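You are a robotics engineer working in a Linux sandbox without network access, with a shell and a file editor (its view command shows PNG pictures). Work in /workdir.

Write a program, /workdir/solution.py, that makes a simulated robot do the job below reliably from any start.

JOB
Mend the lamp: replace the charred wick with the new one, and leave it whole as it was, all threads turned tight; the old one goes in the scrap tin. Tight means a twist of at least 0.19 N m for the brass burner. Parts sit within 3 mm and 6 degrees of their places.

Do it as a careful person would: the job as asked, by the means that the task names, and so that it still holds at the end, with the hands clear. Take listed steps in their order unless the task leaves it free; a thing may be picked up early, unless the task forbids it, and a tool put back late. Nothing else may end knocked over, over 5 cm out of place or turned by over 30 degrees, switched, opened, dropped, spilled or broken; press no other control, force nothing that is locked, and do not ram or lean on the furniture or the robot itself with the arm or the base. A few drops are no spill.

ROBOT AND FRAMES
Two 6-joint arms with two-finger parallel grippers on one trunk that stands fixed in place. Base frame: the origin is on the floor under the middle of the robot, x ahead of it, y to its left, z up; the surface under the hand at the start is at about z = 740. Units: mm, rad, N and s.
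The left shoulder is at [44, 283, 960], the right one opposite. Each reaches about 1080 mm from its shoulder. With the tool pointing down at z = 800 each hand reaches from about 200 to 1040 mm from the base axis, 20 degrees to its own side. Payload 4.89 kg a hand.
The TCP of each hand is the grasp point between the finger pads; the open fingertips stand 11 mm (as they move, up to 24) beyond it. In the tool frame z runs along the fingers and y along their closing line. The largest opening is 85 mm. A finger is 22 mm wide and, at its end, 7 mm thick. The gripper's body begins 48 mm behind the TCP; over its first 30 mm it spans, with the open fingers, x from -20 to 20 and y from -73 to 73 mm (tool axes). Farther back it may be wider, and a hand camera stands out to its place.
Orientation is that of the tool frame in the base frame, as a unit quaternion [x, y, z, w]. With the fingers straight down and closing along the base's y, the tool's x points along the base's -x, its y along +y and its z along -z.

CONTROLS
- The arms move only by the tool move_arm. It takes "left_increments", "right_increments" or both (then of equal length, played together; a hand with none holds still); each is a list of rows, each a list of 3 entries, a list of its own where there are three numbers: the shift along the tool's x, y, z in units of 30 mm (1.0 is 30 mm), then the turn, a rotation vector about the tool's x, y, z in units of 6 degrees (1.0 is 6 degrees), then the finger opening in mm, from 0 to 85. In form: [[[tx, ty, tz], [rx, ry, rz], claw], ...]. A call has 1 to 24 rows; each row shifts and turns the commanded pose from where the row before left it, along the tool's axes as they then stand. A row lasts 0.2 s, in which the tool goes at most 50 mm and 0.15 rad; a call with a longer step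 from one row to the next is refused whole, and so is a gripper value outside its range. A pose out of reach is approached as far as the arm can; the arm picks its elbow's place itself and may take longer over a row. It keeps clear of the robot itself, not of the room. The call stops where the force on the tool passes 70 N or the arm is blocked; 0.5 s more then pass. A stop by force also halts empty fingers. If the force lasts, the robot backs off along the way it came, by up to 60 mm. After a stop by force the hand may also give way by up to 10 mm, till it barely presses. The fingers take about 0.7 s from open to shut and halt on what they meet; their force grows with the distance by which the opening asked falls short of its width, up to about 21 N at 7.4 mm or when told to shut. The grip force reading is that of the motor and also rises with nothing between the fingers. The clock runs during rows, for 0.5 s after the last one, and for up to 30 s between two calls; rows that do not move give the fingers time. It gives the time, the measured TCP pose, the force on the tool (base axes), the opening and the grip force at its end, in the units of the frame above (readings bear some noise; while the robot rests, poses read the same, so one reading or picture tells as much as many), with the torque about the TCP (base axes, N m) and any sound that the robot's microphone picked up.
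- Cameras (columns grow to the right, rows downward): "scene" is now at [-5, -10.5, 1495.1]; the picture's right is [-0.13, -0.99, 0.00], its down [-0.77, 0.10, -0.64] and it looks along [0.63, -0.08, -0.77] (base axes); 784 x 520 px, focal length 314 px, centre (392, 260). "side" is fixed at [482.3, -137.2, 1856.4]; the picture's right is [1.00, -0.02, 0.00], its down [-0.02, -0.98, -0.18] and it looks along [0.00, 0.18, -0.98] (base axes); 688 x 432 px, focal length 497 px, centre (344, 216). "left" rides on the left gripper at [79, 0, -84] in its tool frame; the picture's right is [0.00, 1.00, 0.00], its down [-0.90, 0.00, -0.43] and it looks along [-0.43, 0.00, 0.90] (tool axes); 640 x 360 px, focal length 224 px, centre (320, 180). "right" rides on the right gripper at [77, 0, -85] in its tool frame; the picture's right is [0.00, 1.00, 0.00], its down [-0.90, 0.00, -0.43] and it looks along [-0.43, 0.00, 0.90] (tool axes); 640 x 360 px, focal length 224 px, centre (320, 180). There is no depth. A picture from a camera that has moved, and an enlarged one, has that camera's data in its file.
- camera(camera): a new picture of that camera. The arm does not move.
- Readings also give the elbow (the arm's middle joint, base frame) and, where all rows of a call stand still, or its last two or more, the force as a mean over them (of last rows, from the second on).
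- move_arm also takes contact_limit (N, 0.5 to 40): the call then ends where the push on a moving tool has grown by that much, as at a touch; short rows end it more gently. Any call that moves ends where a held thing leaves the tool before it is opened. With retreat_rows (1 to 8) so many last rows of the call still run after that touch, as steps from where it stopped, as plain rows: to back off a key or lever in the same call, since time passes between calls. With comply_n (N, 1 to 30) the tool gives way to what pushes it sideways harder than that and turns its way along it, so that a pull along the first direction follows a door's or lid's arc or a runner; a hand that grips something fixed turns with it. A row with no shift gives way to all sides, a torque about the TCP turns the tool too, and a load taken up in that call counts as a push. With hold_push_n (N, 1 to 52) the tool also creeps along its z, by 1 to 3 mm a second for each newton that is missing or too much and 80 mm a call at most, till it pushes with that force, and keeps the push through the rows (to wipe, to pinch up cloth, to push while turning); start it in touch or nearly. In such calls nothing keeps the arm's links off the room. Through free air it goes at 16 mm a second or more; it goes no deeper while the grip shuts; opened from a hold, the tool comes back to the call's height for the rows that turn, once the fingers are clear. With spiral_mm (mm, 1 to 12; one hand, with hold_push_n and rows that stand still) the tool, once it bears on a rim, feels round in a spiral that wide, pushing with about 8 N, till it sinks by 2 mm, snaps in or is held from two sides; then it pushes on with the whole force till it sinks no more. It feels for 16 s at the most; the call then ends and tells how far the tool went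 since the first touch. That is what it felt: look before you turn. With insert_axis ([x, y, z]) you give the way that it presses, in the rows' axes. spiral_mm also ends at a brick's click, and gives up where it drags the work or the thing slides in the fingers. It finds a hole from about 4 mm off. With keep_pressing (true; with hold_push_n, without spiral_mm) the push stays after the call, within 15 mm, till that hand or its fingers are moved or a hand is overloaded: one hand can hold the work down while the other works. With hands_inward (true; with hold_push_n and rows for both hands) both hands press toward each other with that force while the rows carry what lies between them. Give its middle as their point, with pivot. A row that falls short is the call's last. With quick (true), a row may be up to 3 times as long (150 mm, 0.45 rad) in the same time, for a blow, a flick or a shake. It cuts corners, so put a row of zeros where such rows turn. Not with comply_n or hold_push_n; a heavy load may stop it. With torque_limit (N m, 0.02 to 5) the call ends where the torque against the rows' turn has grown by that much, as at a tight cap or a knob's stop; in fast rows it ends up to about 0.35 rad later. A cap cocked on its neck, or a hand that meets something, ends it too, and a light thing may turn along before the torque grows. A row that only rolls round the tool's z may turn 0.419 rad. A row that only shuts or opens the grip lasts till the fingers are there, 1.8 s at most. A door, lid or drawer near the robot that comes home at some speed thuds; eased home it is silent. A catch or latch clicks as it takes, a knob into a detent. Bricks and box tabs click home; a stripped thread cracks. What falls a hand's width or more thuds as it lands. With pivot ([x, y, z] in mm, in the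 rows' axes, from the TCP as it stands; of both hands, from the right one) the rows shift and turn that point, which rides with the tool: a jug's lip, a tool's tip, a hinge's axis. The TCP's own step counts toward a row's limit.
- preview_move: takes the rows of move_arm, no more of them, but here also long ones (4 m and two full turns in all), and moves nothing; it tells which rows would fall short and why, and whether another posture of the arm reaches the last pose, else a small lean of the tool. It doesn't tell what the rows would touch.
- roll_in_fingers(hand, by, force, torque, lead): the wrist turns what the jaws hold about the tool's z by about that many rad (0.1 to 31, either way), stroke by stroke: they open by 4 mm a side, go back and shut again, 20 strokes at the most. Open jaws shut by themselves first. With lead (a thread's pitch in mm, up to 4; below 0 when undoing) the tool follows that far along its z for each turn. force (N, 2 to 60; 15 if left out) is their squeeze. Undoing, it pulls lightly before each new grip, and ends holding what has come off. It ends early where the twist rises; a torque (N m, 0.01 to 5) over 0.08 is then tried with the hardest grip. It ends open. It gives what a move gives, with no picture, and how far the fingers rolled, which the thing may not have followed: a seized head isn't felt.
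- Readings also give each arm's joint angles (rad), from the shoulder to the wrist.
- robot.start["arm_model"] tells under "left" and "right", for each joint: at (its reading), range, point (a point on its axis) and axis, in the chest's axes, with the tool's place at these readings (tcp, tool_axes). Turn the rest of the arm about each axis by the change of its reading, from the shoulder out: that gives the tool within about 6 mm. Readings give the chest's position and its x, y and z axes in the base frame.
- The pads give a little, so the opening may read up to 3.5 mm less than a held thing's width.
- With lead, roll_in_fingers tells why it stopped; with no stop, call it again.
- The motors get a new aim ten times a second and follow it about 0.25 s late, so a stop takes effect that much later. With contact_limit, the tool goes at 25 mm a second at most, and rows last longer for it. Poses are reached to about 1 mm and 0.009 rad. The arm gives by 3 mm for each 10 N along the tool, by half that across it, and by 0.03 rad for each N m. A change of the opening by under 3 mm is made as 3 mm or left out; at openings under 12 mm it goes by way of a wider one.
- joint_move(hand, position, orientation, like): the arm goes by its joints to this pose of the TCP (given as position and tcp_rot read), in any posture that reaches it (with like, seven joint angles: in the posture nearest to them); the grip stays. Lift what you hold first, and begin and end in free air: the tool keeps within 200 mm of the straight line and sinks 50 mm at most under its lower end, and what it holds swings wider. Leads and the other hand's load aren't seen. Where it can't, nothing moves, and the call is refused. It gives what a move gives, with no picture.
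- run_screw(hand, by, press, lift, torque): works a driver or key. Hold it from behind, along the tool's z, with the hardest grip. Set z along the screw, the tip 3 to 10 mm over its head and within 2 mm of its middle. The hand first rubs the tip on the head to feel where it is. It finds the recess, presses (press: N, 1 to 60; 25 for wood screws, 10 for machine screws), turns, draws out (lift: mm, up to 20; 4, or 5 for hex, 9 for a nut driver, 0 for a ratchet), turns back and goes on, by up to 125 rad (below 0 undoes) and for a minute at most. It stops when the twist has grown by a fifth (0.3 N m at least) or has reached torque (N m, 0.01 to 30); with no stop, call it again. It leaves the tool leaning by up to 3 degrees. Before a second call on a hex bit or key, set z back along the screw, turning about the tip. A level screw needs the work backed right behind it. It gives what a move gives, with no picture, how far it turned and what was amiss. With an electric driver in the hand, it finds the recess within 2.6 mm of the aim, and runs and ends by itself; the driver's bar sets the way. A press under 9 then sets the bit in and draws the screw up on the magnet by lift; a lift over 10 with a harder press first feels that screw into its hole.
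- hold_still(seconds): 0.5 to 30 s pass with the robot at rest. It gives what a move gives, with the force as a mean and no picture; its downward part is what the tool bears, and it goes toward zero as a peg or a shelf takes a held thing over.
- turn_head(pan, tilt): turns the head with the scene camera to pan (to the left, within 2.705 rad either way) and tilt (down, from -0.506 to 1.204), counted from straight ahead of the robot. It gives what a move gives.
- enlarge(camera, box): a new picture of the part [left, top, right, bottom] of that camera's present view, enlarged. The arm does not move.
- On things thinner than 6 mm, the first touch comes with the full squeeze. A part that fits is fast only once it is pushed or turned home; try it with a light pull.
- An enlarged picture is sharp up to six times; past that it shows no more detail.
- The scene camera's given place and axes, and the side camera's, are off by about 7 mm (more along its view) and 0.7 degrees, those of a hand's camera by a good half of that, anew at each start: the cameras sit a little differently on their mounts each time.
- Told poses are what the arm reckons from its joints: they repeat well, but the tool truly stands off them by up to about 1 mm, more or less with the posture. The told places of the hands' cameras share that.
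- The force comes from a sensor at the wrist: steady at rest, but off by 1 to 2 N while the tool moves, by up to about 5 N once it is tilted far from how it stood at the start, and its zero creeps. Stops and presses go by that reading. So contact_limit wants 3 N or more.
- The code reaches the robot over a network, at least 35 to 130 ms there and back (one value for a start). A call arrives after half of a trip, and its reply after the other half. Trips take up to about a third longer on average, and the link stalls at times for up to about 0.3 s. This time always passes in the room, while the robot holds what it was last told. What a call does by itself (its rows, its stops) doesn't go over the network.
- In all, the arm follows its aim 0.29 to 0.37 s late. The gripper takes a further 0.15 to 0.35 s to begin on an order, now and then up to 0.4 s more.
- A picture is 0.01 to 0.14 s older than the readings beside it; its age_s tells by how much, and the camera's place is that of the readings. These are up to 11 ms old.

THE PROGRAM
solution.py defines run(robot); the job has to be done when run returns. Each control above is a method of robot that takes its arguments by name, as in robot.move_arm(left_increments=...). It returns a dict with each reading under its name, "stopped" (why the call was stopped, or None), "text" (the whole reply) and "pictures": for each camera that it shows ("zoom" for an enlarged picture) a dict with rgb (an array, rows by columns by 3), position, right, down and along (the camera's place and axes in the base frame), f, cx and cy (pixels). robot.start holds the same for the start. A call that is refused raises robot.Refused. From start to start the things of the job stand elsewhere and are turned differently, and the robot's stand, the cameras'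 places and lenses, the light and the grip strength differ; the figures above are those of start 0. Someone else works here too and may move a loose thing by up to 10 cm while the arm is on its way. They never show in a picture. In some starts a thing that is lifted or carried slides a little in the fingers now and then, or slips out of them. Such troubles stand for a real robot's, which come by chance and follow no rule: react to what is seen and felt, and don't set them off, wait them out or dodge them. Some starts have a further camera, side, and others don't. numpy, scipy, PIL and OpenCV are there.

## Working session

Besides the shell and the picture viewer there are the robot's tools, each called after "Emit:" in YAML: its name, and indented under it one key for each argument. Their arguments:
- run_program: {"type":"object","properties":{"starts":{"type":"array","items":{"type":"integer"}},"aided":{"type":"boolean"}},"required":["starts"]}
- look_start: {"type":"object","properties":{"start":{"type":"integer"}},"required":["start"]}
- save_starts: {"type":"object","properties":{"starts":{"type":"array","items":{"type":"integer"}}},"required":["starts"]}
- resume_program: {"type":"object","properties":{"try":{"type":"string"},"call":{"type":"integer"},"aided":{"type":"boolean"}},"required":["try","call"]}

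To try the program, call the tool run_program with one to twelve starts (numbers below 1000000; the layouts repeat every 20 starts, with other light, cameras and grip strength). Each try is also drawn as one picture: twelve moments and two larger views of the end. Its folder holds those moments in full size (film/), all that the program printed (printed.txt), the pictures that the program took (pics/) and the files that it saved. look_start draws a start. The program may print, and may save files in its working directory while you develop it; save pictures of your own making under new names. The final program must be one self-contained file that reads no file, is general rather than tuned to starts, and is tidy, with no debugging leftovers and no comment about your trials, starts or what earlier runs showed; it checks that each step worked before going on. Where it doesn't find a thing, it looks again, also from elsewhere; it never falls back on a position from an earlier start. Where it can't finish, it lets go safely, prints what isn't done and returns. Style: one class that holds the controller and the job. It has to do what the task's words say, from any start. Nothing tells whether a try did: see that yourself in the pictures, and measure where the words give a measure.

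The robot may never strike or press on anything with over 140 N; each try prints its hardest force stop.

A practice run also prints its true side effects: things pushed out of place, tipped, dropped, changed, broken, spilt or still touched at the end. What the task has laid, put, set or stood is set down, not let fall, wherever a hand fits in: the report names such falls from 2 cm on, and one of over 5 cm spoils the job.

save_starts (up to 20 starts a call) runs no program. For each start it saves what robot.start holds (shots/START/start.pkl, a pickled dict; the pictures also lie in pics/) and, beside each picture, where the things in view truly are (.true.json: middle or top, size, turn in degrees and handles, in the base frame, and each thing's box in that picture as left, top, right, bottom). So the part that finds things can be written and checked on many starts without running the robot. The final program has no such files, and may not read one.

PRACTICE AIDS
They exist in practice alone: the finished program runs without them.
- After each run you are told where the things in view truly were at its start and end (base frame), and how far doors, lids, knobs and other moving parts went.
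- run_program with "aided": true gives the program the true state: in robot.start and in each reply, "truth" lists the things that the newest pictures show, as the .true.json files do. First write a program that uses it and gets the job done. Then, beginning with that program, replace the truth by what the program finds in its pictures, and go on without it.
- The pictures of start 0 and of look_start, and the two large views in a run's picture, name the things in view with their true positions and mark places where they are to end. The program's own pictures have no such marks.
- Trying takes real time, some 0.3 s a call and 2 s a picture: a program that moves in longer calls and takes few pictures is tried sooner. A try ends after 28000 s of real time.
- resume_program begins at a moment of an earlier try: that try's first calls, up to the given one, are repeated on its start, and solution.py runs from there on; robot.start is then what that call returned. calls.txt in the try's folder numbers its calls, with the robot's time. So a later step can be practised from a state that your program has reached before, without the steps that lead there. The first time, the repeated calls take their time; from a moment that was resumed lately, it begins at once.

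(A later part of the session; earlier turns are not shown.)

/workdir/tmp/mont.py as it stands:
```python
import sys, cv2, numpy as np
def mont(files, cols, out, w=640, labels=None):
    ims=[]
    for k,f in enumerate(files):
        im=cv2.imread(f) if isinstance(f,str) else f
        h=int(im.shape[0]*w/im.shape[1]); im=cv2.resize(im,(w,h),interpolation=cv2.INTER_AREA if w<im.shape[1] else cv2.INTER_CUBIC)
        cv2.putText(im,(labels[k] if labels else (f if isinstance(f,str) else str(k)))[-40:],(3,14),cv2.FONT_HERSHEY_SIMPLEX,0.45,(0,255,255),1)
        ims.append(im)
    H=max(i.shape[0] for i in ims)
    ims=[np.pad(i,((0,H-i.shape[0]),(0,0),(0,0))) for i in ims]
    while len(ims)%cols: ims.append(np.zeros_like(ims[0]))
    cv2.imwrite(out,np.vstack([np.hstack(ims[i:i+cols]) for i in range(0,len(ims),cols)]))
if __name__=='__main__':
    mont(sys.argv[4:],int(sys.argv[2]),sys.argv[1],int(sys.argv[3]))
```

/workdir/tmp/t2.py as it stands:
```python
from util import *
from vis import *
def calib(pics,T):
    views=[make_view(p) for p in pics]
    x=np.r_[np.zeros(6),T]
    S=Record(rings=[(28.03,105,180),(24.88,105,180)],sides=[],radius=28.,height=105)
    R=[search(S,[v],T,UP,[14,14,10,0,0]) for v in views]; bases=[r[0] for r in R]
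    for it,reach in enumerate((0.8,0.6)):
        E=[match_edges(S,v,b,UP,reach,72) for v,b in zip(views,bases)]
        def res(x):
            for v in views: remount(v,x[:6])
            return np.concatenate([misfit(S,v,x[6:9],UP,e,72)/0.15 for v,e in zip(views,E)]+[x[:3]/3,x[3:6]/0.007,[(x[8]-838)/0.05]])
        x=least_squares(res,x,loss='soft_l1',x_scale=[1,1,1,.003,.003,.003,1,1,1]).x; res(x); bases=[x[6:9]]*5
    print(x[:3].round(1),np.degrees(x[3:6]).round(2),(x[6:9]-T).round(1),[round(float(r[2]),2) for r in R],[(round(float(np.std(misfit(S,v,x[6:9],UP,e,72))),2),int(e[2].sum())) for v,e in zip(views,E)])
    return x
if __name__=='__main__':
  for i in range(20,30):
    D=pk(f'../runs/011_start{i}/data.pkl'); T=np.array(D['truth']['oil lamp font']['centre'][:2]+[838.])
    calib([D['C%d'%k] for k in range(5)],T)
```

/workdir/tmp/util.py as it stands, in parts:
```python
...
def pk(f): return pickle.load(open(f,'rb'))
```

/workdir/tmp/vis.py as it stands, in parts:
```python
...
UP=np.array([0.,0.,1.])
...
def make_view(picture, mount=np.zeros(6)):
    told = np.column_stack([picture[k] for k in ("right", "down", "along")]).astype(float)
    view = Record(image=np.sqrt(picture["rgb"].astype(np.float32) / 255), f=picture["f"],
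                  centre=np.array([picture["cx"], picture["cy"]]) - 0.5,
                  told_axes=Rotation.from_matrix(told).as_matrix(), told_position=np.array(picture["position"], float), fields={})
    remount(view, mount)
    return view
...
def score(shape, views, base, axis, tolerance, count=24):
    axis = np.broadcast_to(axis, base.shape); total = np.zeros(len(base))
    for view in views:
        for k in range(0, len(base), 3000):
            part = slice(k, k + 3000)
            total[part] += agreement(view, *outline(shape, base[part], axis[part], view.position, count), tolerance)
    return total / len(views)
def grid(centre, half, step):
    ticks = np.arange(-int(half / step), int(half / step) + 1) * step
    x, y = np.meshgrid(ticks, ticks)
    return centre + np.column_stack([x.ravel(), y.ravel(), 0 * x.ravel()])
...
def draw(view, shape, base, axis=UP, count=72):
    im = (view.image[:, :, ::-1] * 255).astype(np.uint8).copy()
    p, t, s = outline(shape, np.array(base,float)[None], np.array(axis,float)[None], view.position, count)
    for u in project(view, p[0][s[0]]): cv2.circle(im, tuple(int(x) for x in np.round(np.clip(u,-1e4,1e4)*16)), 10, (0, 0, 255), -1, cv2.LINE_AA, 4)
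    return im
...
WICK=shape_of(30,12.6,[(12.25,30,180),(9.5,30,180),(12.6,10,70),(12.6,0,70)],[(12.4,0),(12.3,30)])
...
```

View /workdir/tmp/a.png

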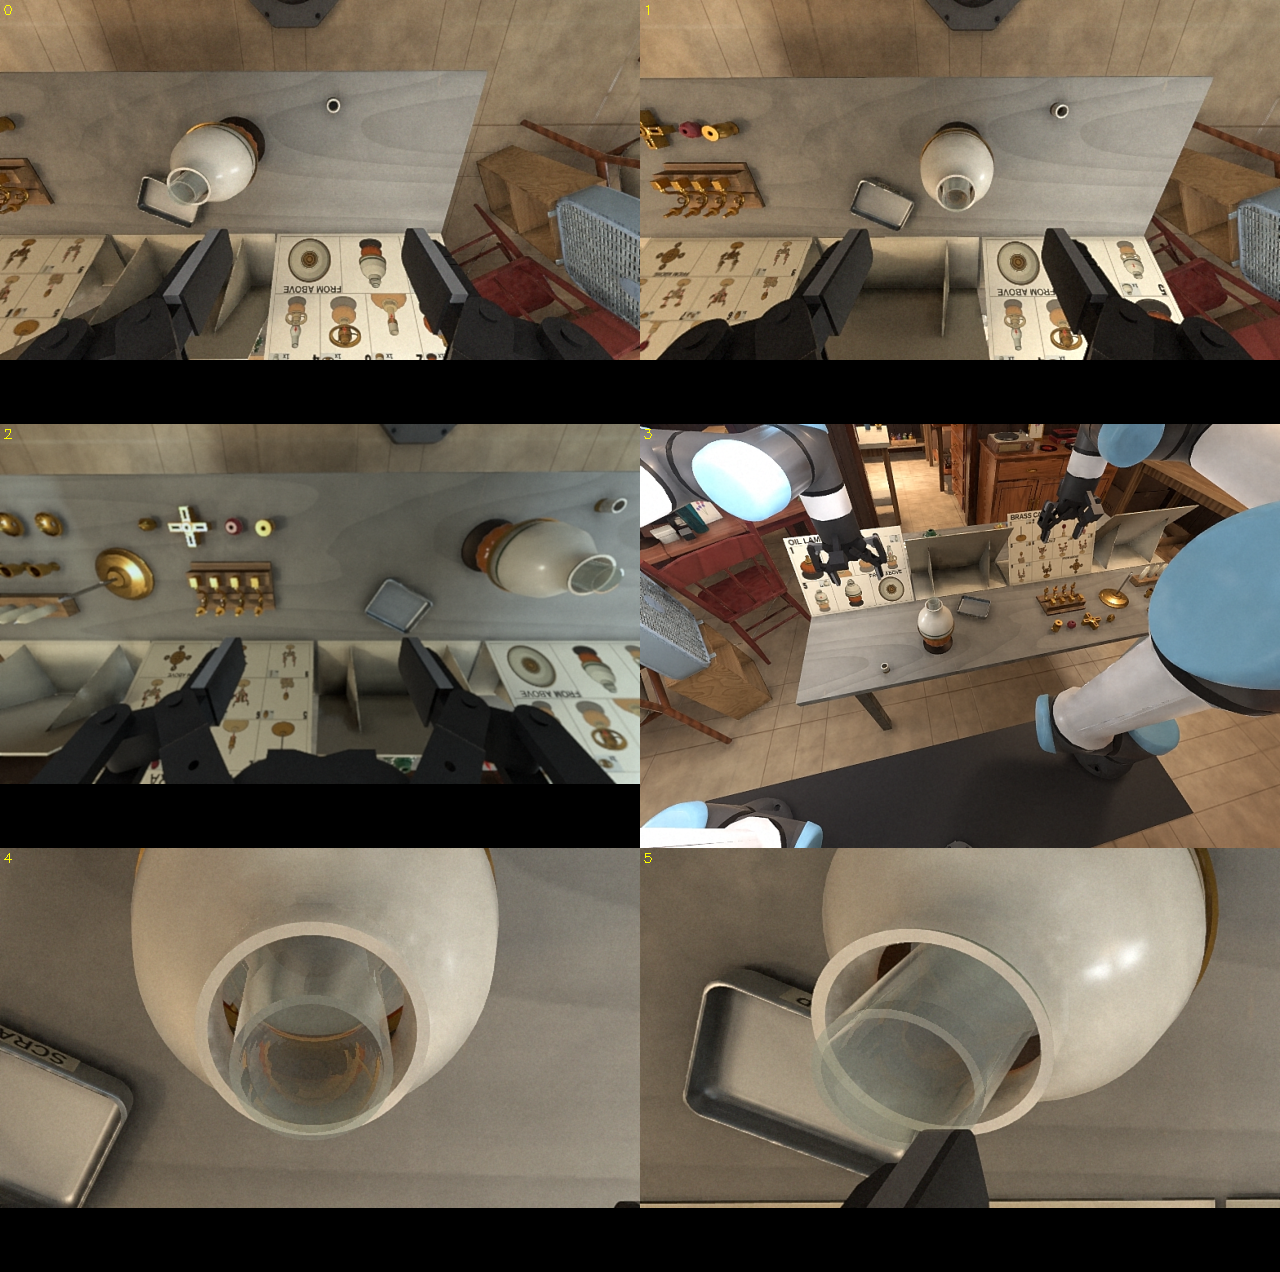

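```bash
cd /workdir/runs; python ../tmp/mont.py ../tmp/b.png 4 480 003_start6/shade_held.png 003_start6/shade_up.png 003_start6/chimney.png 003_start6/chim_held.png 003_start6/chim_up.png 003_start6/burner.png 007_start6/burner_held.png 007_start6/burner_table.png 007_start6/old_z.png 007_start6/old_held.png 007_start6/tube_z.png 007_start6/tube_s.png 008_start6/new_z.png 008_start6/new_held.png 008_start6/new_over.png 008_start6/new_on.png 008_start6/tin.png 007_start6/side_grip.png 007_start6/old_at.png 007_start6/old_s.png
```

```text
(no output)
```

View /workdir/tmp/b.png

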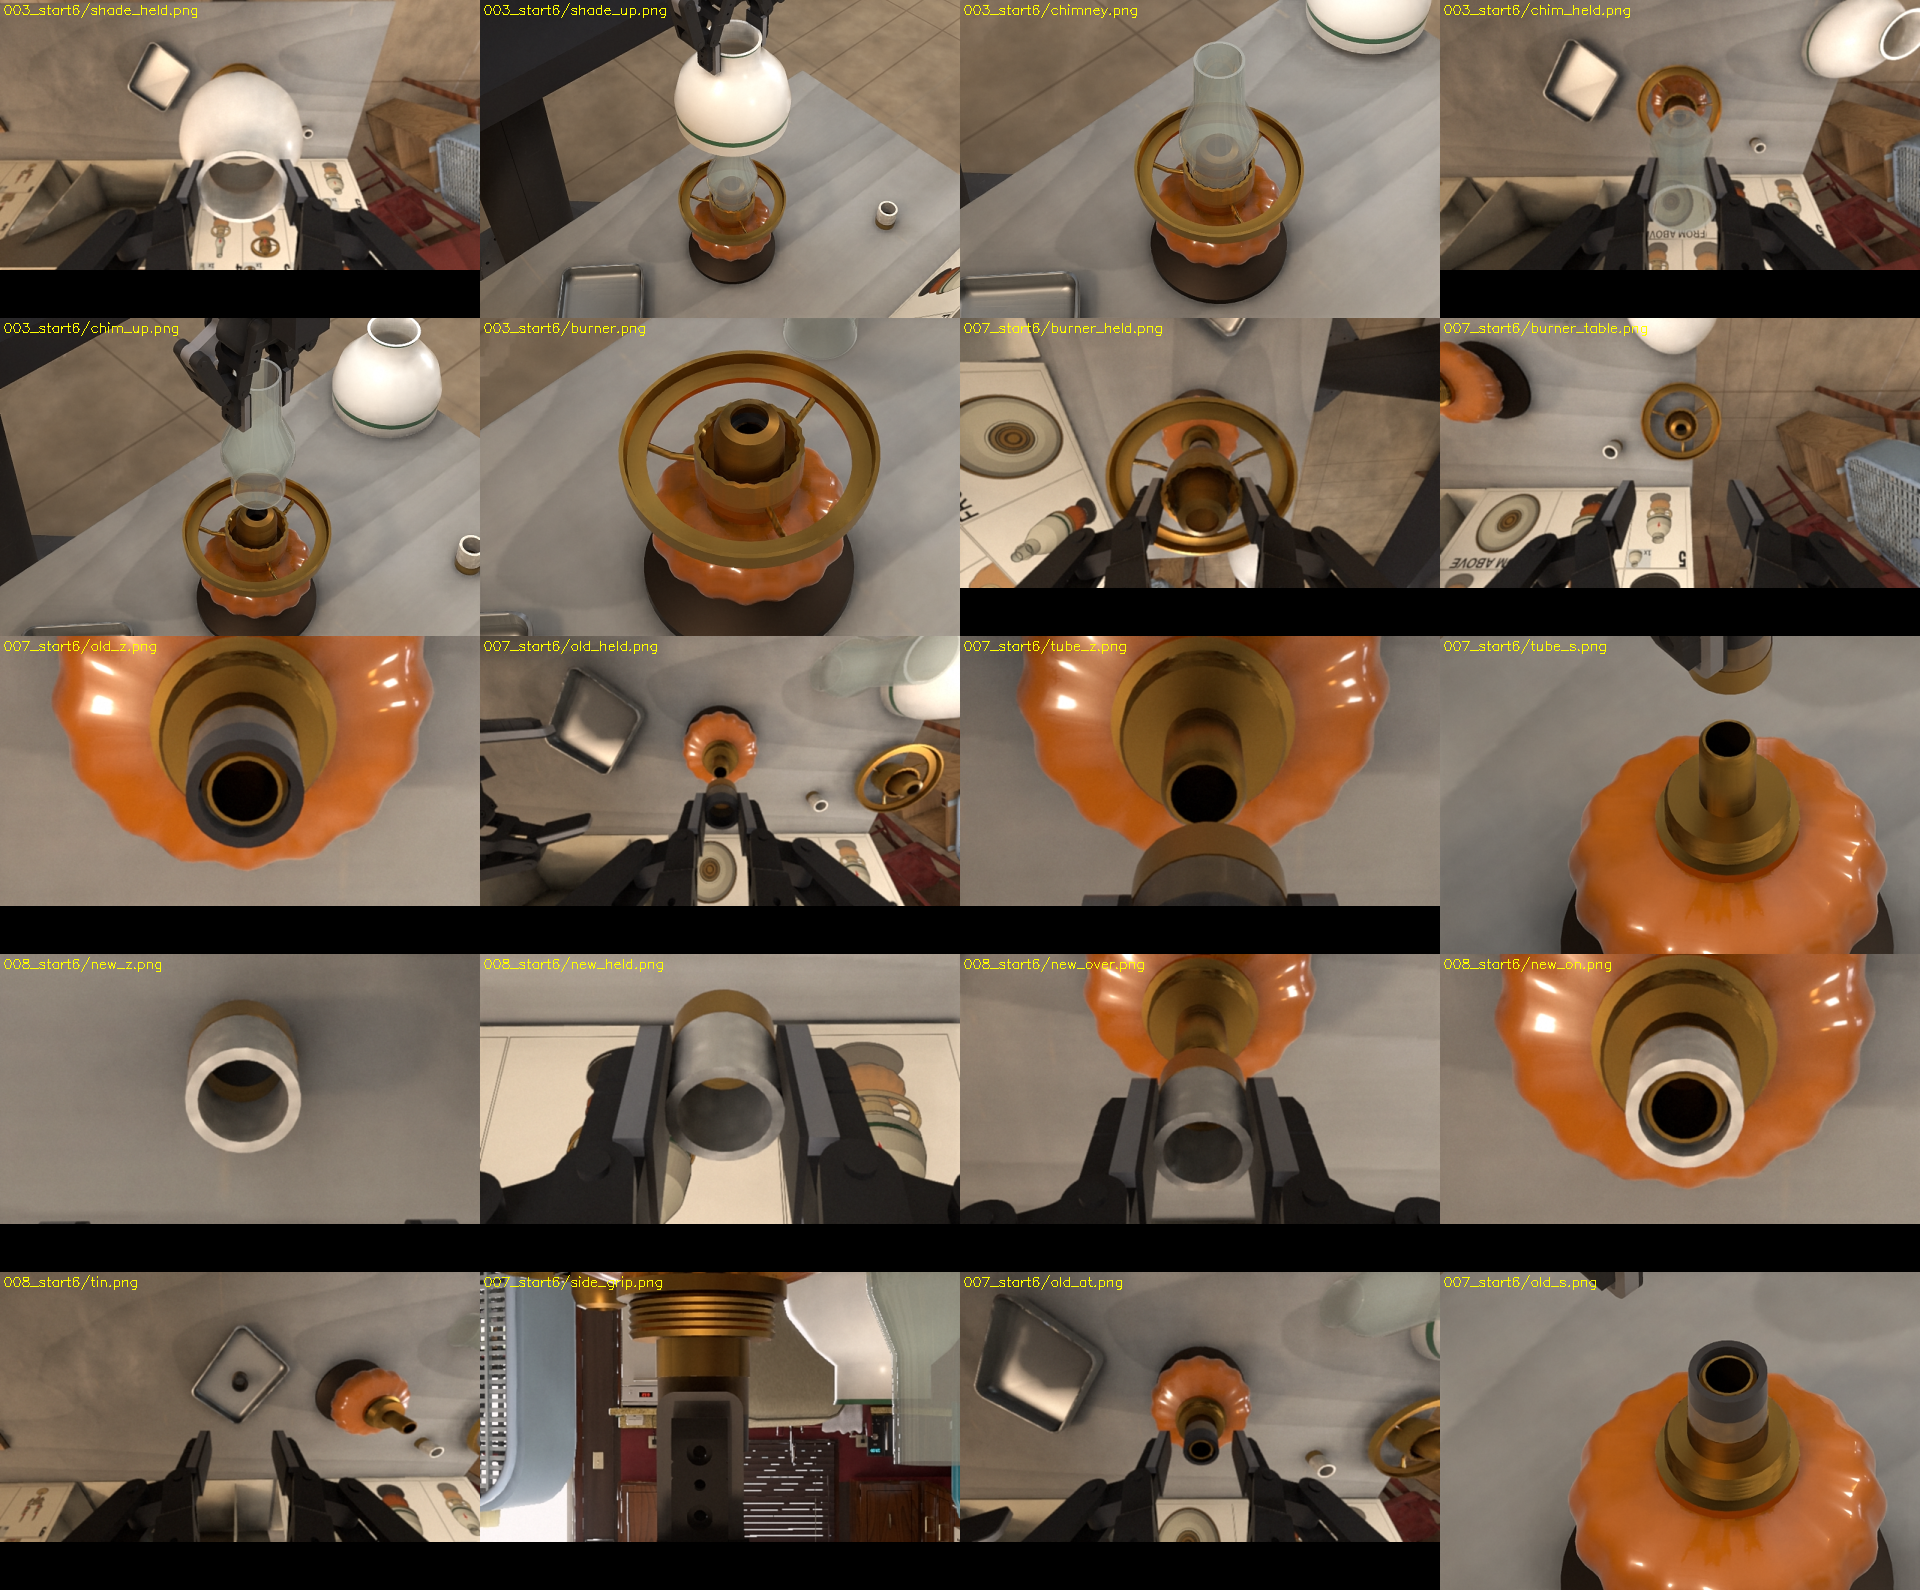

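```bash
cd /workdir/tmp; cat > t5.py <<'EOF'
from t2 import *
ims=[]
for i in (21,25,22,27):
    D=pk(f'../runs/011_start{i}/data.pkl'); T=np.array(D['truth']['oil lamp font']['centre'][:2]+[838.])
    x=calib([D['C%d'%k] for k in range(5)],T)
    W=np.array(D['truth']['wick']['centre'][:2]+[740.]); print(D['truth']['scrap tin']['centre'])
    for k in 'AB':
        v=make_view(D[k],x[:6]); print(i,k,score(WICK,[v],grid(W,4,1),UP,2,12).max())
        ims.append(draw(v,WICK,W,count=8))
mont(ims,2,'a.png',640)
EOF
python t5.py; cat ../runs/008_start6/solution.py | sed -n '/^def run/,$p'; cat ../runs/009_start6/solution.py | sed -n '/^def run/,$p'
```

```text
[ 0.6 -5.1  1.7] [ 0.42  0.15 -0.41] [-0.6 -0.   0. ] [0.88, 0.88, 0.87, 0.94, 0.91] [(0.06, 144), (0.05, 144), (0.05, 144), (0.05, 144), (0.06, 143)]
[727.0, 39.0, 751.0]
21 A 0.4957840932607852
21 B 0.48516821946792
[-0.6 -0.5  3.6] [0.2  0.04 0.39] [-0.6 -0.8 -0. ] [0.88, 0.86, 0.87, 0.89, 0.9] [(0.17, 144), (0.08, 144), (0.08, 144), (0.07, 140), (0.05, 143)]
[703.0, -97.0, 751.0]
25 A 0.4502549231876019
25 B 0.21318204752081932
[-0.1 -0.9  6.3] [0.06 0.04 0.11] [-0.5 -0.2 -0. ] [0.85, 0.81, 0.84, 0.87, 0.89] [(0.14, 144), (0.13, 141), (0.12, 144), (0.07, 141), (0.07, 143)]
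[853.0, -109.0, 751.0]
22 A 0.7340504788761097
22 B 0.7050883891787025
[-1.6 -3.5 -3.2] [ 0.09 -0.26  0.02] [-0.7 -0.   0. ] [0.93, 0.92, 0.92, 0.92, 0.93] [(0.12, 144), (0.09, 143), (0.08, 143), (0.08, 141), (0.07, 144)]
[877.0, -103.0, 751.0]
27 A 0.6361399336966629
27 B 0.7717823031985773
def run(robot):
    b=B(robot); h='left'; b.claw[h]=0
    L=np.array([576.6,53.6]); P=np.array([640.,350.]); T=np.array([550.,-133.]); W=np.array([685.,230.])
    b.go('right',[576,-350,1050]); b.go('right',[450,-400,1100],down())
    b.go(h,[*T,930],down()); b.go(h,[*T,795],down()); b.go(h,[*T,775],down(),step=2,contact_limit=4); b.show(h,'touch'); tr(b,('charred',))
    b.grip(h,45); b.go(h,[*T,930],down()); tr(b,('charred',)); b.cam(h,'tin')
    b.go(h,[*W,930],down()); b.go(h,[*W,850],down()); zoomat(b,h,[*W,765],30,'new_z'); b.go(h,[*W,775],down(),step=10); b.grip(h,0); b.show(h,'grip')
    b.go(h,[*W,930],down()); zoomat(b,h,[*W,920],30,'new_held')
    b.go(h,[*L,930],down()); b.go(h,[L[0]+1.5,L[1],897],down()); b.go(h,[L[0]+1.5,L[1],897],down()); b.show(h,'above'); zoomat(b,h,[*L,870],40,'new_over')
    b.go(h,[L[0]+1.5,L[1],858],down(),step=2,contact_limit=5); b.show(h,'on'); tr(b,('wick',))
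    b.grip(h,45); b.go(h,[*L,950],down()); tr(b,('wick',)); zoomat(b,h,[*L,845],30,'new_on')
    b.go(h,[*P,950],down(),claw=66); b.go(h,[*P,800],down()); b.go(h,[*P,778.4],down(),step=5); b.grip(h,0); b.show(h,'grip')
    b.go(h,[*P,920],down(),step=20); b.go(h,[*L,920],down(1.5)); b.go(h,[*L,905],down(1.5))
    b.go(h,[*L,850],down(1.5),step=2.5,contact_limit=6); b.show(h,'on'); tr(b,('burner',))
    for s in range(5):
        for k in range(6):
            b.note(robot.move_arm(left_increments=[[[0,0,(0.25/6.283*2)/30],[0,0,np.degrees(0.25)/6],0]]*2,torque_limit=0.15))
            l=b.last; print(s,k,l['left_position'],l['left_ft_force'],l['left_ft_torque'],l['stopped']); tr(b,('burner',))
            if l['stopped']: return
        p,R=b.pose(h)
        b.grip(h,66); b.go(h,[*L,p[2]],down(1.5)); b.go(h,[*L,p[2]],down(1.5)); b.grip(h,0)
def run(robot):
    b=B(robot); h='left'; b.claw[h]=0
    def yaw(): 
        R=b.pose(h)[1]; return np.degrees(np.arctan2(-R[1,0],-R[0,0]))
    b.show(h); y0=yaw()
    for k in range(26):
        b.note(robot.move_arm(left_increments=[[[0,0,0],[0,0,np.degrees(0.035)/6],0]]))
        l=b.last; print(k,round(yaw()-y0,1),l['left_ft_force'],l['left_ft_torque'],l['stopped'],[x for x in l if 'sound' in x or 'heard' in x]); tr(b,('burner','font'))
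        if l['left_ft_torque'][2]>0.8: break
    for k in range(20):
        b.note(robot.move_arm(left_increments=[[[0,0,0],[0,0,-np.degrees(0.05)/6],0]]))
        l=b.last; print(k,round(yaw()-y0,1),l['left_ft_force'],l['left_ft_torque'],l['stopped']); tr(b,('burner',))
```

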